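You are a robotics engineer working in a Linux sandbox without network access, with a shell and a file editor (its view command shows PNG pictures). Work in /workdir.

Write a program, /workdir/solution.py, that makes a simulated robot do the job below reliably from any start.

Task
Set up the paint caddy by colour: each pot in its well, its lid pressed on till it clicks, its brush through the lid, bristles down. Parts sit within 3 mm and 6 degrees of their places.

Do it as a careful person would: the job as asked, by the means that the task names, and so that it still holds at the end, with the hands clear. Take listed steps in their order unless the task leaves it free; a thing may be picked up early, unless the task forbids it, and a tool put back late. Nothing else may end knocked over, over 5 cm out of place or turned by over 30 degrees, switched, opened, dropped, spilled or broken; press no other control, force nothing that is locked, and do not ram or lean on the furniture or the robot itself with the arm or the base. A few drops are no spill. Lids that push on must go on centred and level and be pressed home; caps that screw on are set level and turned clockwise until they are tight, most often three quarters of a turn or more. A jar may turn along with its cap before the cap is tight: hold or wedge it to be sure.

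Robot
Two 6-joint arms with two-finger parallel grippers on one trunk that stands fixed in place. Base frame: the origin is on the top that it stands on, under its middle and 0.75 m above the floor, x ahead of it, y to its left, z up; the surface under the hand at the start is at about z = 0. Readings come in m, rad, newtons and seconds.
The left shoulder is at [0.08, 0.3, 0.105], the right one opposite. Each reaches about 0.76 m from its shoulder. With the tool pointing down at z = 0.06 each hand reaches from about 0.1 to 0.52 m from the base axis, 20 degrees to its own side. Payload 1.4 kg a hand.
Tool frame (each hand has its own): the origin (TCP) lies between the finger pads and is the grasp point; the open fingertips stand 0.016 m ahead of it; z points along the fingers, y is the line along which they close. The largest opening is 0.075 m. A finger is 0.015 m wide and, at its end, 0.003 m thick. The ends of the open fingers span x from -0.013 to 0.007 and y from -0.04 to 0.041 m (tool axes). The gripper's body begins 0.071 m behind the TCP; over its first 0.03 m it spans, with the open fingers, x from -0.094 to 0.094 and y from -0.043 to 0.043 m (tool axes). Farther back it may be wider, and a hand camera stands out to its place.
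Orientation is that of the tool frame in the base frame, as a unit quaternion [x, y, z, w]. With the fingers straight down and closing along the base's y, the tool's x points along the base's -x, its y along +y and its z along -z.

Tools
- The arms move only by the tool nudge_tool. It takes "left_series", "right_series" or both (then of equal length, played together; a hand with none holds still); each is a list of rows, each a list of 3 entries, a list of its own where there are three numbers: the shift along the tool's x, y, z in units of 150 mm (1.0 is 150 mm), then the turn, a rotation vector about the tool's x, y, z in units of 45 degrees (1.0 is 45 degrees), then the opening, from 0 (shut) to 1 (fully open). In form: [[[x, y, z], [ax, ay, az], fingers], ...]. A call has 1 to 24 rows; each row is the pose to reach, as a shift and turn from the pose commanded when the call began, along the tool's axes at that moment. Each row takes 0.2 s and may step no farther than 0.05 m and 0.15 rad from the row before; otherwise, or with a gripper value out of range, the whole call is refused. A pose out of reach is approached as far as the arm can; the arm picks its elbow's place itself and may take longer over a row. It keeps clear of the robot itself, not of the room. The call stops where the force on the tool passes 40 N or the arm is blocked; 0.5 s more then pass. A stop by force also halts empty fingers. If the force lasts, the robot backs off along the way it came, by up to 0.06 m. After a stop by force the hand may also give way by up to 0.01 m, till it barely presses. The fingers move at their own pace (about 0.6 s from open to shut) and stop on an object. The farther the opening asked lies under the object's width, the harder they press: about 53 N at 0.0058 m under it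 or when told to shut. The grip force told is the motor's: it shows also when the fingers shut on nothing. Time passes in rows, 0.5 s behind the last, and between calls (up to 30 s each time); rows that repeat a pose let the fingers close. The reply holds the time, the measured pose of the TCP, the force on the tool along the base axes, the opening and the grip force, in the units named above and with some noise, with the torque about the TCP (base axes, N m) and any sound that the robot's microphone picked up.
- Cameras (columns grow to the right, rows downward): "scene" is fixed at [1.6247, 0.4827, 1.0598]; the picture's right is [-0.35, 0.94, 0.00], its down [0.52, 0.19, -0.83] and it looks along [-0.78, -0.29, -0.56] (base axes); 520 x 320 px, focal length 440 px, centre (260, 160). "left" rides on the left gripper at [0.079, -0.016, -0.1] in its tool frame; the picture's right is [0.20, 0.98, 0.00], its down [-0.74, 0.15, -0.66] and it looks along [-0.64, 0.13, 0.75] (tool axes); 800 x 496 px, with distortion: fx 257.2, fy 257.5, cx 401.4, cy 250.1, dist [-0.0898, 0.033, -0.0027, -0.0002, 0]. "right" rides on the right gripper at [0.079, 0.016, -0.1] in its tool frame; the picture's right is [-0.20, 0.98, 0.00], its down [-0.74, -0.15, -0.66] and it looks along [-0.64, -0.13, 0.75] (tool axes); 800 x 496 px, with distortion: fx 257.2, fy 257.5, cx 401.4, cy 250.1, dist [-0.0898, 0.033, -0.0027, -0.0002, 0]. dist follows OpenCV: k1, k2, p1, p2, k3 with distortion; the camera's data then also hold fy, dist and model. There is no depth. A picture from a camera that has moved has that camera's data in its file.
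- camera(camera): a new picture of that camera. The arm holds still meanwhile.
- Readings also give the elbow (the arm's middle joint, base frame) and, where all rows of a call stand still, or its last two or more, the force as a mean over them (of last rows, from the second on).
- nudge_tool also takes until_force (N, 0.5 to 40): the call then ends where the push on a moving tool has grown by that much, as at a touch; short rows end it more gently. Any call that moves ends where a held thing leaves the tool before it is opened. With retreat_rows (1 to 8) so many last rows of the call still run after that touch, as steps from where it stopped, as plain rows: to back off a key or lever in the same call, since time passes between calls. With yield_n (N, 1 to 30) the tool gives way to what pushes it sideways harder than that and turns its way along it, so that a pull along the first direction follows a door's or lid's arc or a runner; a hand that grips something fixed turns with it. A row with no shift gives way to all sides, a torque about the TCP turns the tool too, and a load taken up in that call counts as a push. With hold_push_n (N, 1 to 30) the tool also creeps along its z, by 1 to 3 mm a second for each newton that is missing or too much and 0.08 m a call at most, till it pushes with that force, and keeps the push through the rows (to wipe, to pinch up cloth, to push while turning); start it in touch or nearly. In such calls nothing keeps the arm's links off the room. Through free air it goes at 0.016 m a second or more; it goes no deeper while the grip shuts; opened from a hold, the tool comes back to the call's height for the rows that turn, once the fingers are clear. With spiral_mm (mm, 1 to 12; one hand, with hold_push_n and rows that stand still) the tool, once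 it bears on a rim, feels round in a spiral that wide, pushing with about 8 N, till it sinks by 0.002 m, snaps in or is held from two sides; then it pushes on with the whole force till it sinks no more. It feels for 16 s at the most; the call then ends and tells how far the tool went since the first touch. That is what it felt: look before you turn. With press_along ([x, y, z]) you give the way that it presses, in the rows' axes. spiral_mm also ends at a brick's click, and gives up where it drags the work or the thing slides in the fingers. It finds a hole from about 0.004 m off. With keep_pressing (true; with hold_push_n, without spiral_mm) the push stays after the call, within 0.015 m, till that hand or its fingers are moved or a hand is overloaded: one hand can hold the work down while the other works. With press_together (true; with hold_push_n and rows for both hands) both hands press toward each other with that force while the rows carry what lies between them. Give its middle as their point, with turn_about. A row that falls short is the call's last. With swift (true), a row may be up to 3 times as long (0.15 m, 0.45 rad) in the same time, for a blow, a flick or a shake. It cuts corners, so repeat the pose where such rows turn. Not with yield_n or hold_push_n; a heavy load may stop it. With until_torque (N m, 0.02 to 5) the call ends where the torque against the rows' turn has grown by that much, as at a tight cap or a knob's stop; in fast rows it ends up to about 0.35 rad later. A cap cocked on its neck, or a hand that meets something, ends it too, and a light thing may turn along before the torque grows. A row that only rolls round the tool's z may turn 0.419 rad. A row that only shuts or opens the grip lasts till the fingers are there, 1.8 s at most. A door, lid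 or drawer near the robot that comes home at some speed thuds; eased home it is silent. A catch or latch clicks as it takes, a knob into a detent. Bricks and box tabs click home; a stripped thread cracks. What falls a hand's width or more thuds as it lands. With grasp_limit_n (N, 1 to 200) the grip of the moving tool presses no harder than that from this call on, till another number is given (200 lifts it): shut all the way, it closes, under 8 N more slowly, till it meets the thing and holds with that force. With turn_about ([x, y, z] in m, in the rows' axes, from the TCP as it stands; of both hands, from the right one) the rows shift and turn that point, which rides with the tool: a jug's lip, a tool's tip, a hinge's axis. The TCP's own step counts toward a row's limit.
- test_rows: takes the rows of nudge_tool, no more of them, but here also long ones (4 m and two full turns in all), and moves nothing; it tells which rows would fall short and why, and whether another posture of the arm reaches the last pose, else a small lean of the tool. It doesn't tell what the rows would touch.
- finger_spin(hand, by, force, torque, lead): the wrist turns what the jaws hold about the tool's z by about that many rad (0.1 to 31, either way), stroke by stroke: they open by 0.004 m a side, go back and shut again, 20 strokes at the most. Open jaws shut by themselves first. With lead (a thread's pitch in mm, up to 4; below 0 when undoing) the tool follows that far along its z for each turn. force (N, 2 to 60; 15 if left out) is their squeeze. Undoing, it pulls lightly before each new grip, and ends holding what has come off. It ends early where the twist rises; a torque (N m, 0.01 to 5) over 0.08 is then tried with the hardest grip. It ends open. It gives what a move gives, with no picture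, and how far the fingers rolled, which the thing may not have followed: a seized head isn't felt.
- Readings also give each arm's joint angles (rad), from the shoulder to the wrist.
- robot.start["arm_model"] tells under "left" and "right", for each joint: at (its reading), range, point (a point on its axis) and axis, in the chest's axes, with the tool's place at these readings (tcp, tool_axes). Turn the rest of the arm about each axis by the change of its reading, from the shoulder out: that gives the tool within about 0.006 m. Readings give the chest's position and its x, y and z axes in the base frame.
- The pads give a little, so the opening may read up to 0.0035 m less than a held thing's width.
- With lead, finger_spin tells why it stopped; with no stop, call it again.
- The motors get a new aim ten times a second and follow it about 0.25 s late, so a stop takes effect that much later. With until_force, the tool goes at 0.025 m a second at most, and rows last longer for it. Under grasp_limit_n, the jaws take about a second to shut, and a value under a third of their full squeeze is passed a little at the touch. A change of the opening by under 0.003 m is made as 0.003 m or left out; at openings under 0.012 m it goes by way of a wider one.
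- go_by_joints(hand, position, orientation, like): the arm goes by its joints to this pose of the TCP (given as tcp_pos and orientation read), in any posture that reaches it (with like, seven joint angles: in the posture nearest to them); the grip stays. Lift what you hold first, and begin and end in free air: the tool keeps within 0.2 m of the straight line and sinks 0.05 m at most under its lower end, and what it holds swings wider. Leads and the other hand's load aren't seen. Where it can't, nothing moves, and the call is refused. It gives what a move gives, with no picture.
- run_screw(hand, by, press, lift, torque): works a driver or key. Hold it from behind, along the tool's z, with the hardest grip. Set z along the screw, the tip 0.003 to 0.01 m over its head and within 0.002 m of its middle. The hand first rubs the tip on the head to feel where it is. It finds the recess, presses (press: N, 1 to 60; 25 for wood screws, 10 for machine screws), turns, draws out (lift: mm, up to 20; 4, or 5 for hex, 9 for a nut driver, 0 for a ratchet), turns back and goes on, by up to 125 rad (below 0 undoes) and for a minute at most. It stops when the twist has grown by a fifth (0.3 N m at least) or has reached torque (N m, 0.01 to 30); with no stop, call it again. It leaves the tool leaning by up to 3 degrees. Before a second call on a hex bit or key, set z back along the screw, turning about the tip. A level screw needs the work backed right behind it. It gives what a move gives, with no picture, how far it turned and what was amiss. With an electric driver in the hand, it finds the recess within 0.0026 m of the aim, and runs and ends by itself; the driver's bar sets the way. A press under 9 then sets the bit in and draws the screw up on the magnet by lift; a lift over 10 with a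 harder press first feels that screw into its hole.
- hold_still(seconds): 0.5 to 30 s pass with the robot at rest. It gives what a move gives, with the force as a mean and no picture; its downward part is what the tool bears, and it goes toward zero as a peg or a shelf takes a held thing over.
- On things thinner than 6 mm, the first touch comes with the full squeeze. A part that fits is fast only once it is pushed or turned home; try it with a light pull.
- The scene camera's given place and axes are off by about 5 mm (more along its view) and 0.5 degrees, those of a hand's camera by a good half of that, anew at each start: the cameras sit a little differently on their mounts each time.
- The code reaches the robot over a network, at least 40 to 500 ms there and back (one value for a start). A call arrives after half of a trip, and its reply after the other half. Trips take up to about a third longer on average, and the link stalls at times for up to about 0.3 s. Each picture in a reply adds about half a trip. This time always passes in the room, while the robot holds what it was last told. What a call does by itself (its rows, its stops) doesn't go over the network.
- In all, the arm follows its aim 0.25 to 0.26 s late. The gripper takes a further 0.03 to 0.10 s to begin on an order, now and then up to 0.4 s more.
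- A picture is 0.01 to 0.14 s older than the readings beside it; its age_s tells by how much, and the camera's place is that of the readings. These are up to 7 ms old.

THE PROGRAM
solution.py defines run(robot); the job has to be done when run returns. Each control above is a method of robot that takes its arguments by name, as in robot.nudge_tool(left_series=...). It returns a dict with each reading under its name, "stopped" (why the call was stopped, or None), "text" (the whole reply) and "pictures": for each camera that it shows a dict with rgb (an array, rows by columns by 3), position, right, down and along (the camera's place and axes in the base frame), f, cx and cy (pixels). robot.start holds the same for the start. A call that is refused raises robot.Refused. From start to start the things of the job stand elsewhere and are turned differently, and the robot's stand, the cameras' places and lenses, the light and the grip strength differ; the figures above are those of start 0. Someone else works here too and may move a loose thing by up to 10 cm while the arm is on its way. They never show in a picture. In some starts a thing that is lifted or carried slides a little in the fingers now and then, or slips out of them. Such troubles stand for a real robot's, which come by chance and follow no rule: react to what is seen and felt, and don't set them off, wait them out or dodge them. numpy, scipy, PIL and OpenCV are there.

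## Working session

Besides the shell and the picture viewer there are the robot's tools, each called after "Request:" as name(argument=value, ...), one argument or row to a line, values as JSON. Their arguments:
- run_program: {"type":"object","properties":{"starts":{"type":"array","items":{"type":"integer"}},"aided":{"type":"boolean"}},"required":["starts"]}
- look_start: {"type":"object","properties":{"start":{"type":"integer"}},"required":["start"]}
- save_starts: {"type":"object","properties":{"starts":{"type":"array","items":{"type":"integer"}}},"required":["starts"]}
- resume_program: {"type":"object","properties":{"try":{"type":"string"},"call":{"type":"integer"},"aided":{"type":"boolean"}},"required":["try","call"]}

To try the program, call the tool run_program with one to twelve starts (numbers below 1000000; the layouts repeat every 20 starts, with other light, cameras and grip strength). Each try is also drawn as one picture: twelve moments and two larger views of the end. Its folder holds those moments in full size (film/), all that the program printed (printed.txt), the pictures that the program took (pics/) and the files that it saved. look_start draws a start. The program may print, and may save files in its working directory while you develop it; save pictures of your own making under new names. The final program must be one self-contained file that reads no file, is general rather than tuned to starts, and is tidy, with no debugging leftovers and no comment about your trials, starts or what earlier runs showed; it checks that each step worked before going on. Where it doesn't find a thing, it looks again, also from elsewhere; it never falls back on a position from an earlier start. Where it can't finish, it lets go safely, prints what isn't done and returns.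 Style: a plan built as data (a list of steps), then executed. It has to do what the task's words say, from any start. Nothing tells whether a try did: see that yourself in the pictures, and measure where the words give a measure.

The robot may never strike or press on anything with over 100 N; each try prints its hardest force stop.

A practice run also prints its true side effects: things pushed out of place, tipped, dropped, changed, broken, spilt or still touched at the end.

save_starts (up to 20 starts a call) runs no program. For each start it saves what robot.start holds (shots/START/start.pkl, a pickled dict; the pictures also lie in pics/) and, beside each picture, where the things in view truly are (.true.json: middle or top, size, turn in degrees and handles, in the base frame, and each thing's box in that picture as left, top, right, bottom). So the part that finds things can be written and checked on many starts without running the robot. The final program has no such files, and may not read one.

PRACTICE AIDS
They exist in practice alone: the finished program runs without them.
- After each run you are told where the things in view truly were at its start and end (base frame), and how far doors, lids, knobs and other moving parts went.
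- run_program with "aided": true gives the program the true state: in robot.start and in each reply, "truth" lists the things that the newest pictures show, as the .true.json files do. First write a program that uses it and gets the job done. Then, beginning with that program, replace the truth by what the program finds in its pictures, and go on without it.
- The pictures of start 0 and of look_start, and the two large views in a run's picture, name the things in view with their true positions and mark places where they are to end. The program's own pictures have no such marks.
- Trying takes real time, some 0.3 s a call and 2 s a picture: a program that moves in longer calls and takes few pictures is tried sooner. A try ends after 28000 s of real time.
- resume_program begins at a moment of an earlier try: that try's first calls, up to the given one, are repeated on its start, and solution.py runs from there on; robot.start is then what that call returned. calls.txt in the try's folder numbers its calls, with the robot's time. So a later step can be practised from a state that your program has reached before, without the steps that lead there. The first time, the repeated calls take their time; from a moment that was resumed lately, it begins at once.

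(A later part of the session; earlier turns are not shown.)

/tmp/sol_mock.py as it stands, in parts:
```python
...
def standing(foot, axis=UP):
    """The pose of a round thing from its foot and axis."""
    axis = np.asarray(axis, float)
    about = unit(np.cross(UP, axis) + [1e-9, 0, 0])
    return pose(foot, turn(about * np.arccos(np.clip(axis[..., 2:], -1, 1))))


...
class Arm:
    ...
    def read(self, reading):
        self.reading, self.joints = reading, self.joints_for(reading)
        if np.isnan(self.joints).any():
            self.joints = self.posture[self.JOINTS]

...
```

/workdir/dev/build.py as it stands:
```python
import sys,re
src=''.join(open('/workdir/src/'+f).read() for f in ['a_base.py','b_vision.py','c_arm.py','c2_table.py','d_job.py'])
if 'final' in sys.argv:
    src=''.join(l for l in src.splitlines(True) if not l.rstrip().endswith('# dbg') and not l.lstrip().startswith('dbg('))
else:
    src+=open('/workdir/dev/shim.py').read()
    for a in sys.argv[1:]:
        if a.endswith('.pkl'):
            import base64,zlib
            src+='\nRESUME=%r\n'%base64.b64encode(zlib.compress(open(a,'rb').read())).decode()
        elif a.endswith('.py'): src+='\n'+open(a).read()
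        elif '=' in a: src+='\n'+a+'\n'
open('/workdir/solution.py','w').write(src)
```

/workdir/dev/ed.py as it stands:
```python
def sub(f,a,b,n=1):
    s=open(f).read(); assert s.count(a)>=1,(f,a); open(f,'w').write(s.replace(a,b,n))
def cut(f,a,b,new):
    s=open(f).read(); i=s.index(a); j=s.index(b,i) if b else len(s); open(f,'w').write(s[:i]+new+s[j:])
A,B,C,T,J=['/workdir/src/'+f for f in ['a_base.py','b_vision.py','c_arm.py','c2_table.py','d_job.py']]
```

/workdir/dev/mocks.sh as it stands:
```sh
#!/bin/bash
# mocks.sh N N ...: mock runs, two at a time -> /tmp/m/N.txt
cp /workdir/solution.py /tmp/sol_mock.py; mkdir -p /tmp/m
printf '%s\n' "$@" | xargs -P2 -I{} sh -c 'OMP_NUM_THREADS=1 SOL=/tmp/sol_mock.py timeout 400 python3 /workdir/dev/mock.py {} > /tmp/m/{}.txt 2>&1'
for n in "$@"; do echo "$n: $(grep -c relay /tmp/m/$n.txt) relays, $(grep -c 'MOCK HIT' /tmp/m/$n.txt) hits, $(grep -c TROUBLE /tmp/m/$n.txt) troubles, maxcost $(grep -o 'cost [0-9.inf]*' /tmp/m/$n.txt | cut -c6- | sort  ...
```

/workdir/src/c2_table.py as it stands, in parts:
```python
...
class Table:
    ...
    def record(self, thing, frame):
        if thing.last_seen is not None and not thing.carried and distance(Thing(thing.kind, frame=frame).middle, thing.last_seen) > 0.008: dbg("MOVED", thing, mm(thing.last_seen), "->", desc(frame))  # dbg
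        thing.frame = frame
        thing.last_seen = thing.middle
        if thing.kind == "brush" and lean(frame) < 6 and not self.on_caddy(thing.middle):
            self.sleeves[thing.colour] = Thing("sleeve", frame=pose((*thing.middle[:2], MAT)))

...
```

```bash
cd /workdir && cat > /tmp/c.py <<'E'
import pickle,glob,numpy as np,collections
for d in sorted(glob.glob('runs/01*')):
    try: st,log=pickle.load(open(d+'/log.pkl','rb'))
    except Exception as e: continue
    c=collections.Counter()
    for n,kw,r in log:
        for t in r.get('truth') or []:
            c[t['name']]+=1
    print(d,dict(c))
E
python3 /tmp/c.py | cut -c1-400; awk -F'[][ ]' '$2>=225 && $2<=262' runs/010_start11/printed.txt | cut -c1-220 | grep -v "search\|sight" | head -60; python3 -c "
import pickle
st=pickle.load(open('/workdir/shots/0/start.pkl','rb')); print(st['text'][:3000])"
```

```text
runs/010_start1 {'non-spill pot': 4158, 'stubby brush': 4141, 'funnel lid': 2789}
runs/010_start11 {'non-spill pot': 4152, 'stubby brush': 4152, 'funnel lid': 2768}
runs/010_start18 {'non-spill pot': 12288, 'stubby brush': 12288, 'funnel lid': 8192}
runs/010_start6 {'non-spill pot': 3582, 'stubby brush': 3368, 'funnel lid': 2602}
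runs/011_start0 {'non-spill pot': 24, 'stubby brush': 24, 'funnel lid': 16}
runs/012_start13 {'non-spill pot': 3624, 'stubby brush': 3606, 'funnel lid': 2434}
runs/012_start18 {'non-spill pot': 3522, 'stubby brush': 3522, 'funnel lid': 2348}
runs/012_start5 {'non-spill pot': 3822, 'stubby brush': 3822, 'funnel lid': 2548}
runs/012_start9 {'non-spill pot': 3534, 'stubby brush': 3534, 'funnel lid': 2356}
[227 p37 358s] check yellow lid [-0.4  0.5  0. ] ax[-0.  0.] <45 s1.00 c0.64>
[227 p37 358s] placed yellow lid True home True TRUE mid [ 434. -162.   69.] tilt 0 mine-true [-5.8 -0.6 -0.1]
CHECKPOINT 227
[227 p37 358s] choose orange lid [ 468.4 -384.5    8.5] ax[-0.  0.] right cost 8.3 tilt 20.0 yaw -15.0  [428.  -74.7  60.7]
[227 p37 358s] go right 3 [[424.0, -164.0, 119.0], [446.0, -176.0, 128.0], [465.0, -384.0, 71.0]]
[229 p38 363s] pick orange lid [ 467.5 -385.2    7.8] ax[0. 0.] change [ 0.   0.1  0.  -0.9 -0.7 -0.8] hand off [ 2.9 -7.  14.2  1.1  4.  49.3]
[230 p38 364s]    glide [ 0.6  4.  44.5] [ 3.8 -8.2 14.3] [0.4 0.2 1.8]
[231 p38 365s]    turn [ 0.1 -0.7 38.8] [-3.4 -5.4 -1.3] [ 0.9 -0.2  2.1]
[232 p38 366s]    sink 27.6 [ 0.1  0.3 27.9] [-2.9 -3.5 -3.3] [0.2 0.2 2.3]
[233 p38 367s]    sink 21.6 [-0.1  0.4 21.9] [-2.9 -3.5 -3.3] [-0.8 -0.1  0.9]
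[234 p38 368s]    sink 18.3 [ 0.6  0.1 17.6] [-0.7 -1.8 -3. ] [ 0.  -0.4  1. ]
[235 p38 368s]    sink 5.6 [ 0.4 -0.1  5.6] [-2.9 -3.5 -3.3] [-0.3 -0.1  0.1]
[236 p38 369s]    sink 0.0 [-1.1  0.1 -0.1] [-0.7 -1.8 -3. ] [ 0.8 -0.5  0.3]
[237 p38 371s] gap 55.7
[238 p38 373s] REPLY nudge_tool stopped in row 6 (right hand): the held thing left the tool; the commanded pose is now the measured one ['stopped in row 6 (right hand): the held thing left the tool; the commanded pose is
CHECKPOINT 238
[238 p38 373s] TROUBLE None
[238 p38 373s] gap 0.0
[240 p38 375s] find orange lid
[240 p38 375s] go right 2 [[461.0, -382.0, 130.0], [337.0, -359.0, 210.0]]
[243 p39 379s] MOVED orange lid [ 466.4 -384.5   71.1] -> [ 466.8 -385.5    9. ] ax[0. 0.]
[243 p39 379s] choose orange lid [ 466.8 -385.5    9. ] ax[0. 0.] right cost 8.2 tilt 20.0 yaw -15.0  [428.  -74.7  60.7]
[243 p39 379s] go right 2 [[343.0, -360.0, 210.0], [464.0, -385.0, 72.0]]
[245 p40 382s] pick orange lid [ 466.2 -385.8    7.9] ax[ 0. -0.] change [ 0.1  0.   0.  -0.6 -0.4 -1.1] hand off [-5.7  1.5 10.8 -2.9  1.1 46.2]
[246 p40 384s]    glide [ 0.8 -0.3 44.1] [ -6.1 -13.    8.6] [-3.2  1.3  0. ]
[247 p40 384s]    turn [ 0.6  0.1 38.8] [-1.   0.6  1.2] [0.2 0.4 0.4]
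[248 p40 385s]    sink 27.5 [-1.4  0.4 27.7] [-0.2  6.4  1.2] [ 0.1 -0.1  0.8]
[249 p40 386s]    sink 21.5 [ 0.4 -0.2 21.4] [-3.   0.9  0.9] [ 2.5 -1.3  0. ]
[250 p40 387s]    sink 9.4 [-0.2 -0.   9.2] [-2.4  2.8 -1.1] [-0.4 -0.5  1. ]
[251 p40 388s]    sink 0.0 [-0.  -0.2 -0.6] [-2.1  4.8 -1.1] [ 0.8 -0.2  1.8]
[252 p40 389s] gap 54.6
[253 p40 391s] gap 54.6
[253 p40 391s] go right 2 [[462.0, -384.0, 91.0], [425.0, -76.0, 138.0]]
[254 p40 395s] gap 54.6
[255 p41 395s] load orange lid <44 s1.00 c0.63> swell 0.01 slip [ 5.7 -0.  -2.1  0.9 -0.2  0.5]
[255 p41 395s] hover orange lid [ 0.2 -0.5 58.7] ax[-0.3  0.2] TRUE mid [434. -75. 128.] tilt 1 mine-true [-6.3 -0.1 -0.8]
[256 p41 396s]    glide [-0.7 -0.5 34.3] [-7.6  5.5 -3.4] [1.8 1.6 1.4]
[257 p41 397s]    sink 24.4 [-0.5 -0.1 23.8] [-7.6  5.5 -3.4] [2.1 1.7 0.8]
[258 p41 398s]    sink 18.6 [ 0.8  0.2 21.2] [-6.6  1.7 -3.6] [0.4 0.8 0.7]
[259 p41 399s]    sink 17.2 [-0.5 -0.5 15.6] [-8.1  7.4 -3.3] [1.2 1.9 0.7]
[260 p41 400s]    sink 14.1 [ 0.4  0.2 15.1] [-7.1  3.6 -3.5] [1.7 2.1 0.9]
[261 p41 400s]    sink 11.1 [ 0.9 -0.1 11.3] [-6.3  1.8 -5.6] [1.3 1.2 1. ]
[262 p41 401s]    sink 7.3 [-1.3 -0.3  4.7] [-8.4  7.3 -1.4] [4.  1.5 1.2]
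time: 0.0
left_tcp_pos: [0.3988, 0.2943, 0.1195]
left_orientation: [-0.001, 1.0, -0.005, -0.003]
left_ft_force: [-0.1, -0.7, 0.3]
left_torque: [-0.05, 0.01, -0.01]
left_finger_gap: 0.0751
left_grasp_force: 0.0
left_joint angles: [0.009, 0.44, 0.0, 1.309, 1.396, 1.56, 0.012]
left_elbow: [0.1921, 0.2992, 0.344]
right_tcp_pos: [0.3994, -0.295, 0.1205]
right_orientation: [0.004, 1.0, 0.004, -0.009]
right_ft_force: [-0.2, 0.7, 0.1]
right_torque: [0.0, -0.02, 0.02]
right_finger_gap: 0.0751
right_grasp_force: 0.1
right_joint angles: [0.009, 0.456, 0.0, 1.285, 1.419, 1.562, 0.016]
right_elbow: [0.1959, -0.2991, 0.3421]
chest position: [0.0, -0.0, 0.105]
chest axes: [[1.0, 0.0, 0.0], [0.0, 1.0, 0.0], [0.0, 0.0, 1.0]]
```

View /workdir/runs/012_start9/film.png

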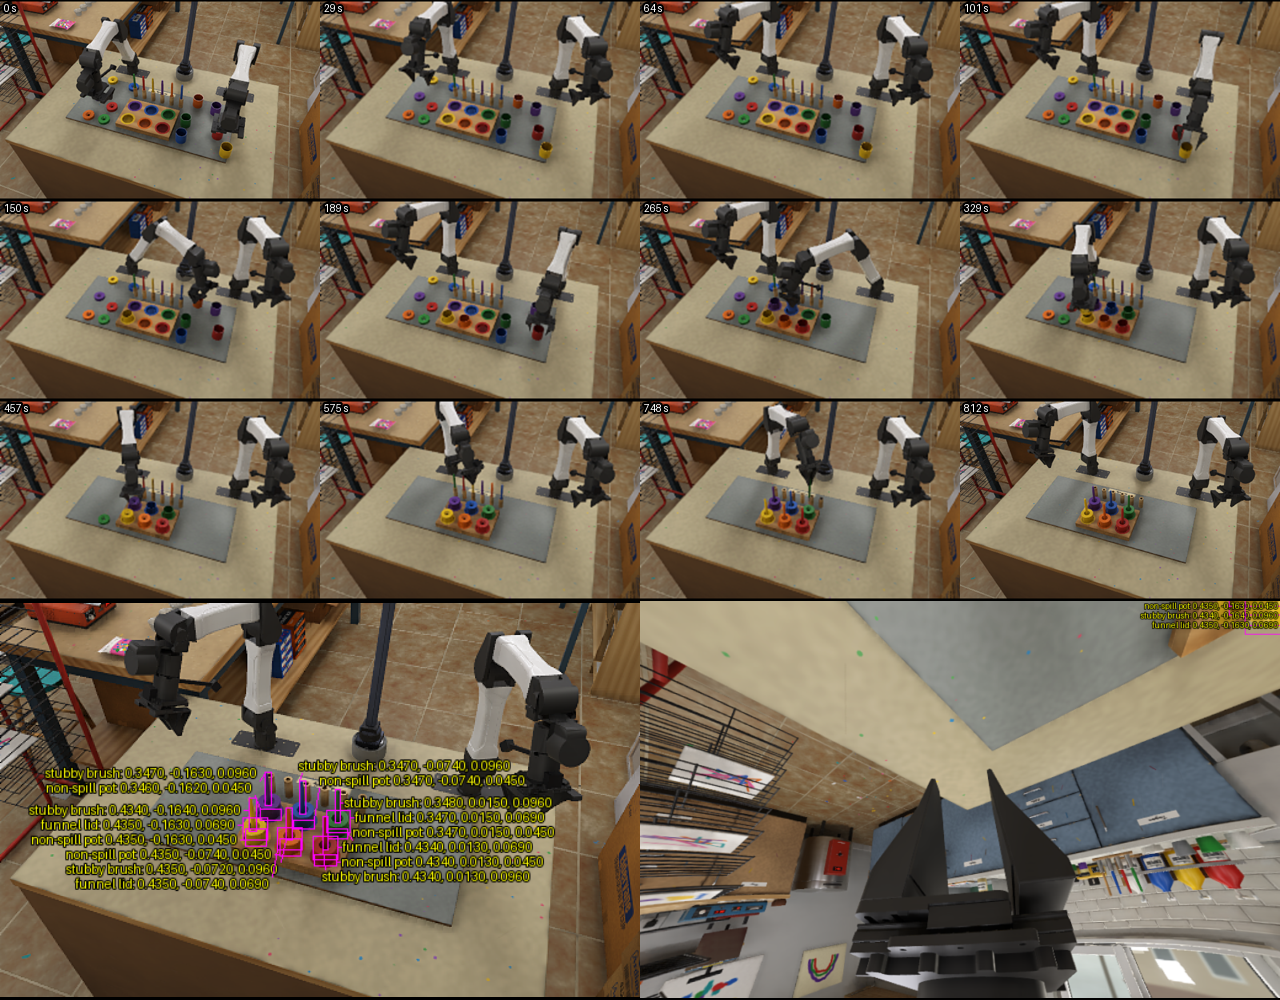

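```bash
cd /workdir && python3 - <<'E'
exec(open('dev/ed.py').read())
sub(T,"""        thing.frame = frame
        thing.last_seen = thing.middle""","""        thing.frame = standing(frame[:3, 3], frame[:3, 2])
        thing.last_seen = thing.middle""")
E
python3 dev/build.py && bash dev/mocks.sh 18 8 2>&1 | tail -8; nproc
```

```text
18: 0 relays, 0 hits, 0 troubles, maxcost 9.6 MOCK END t=643 pics=69 bad: 0 []
8: 0 relays, 0 hits, 0 troubles, maxcost 10.3 MOCK END t=642 pics=68 bad: 0 []
2
```

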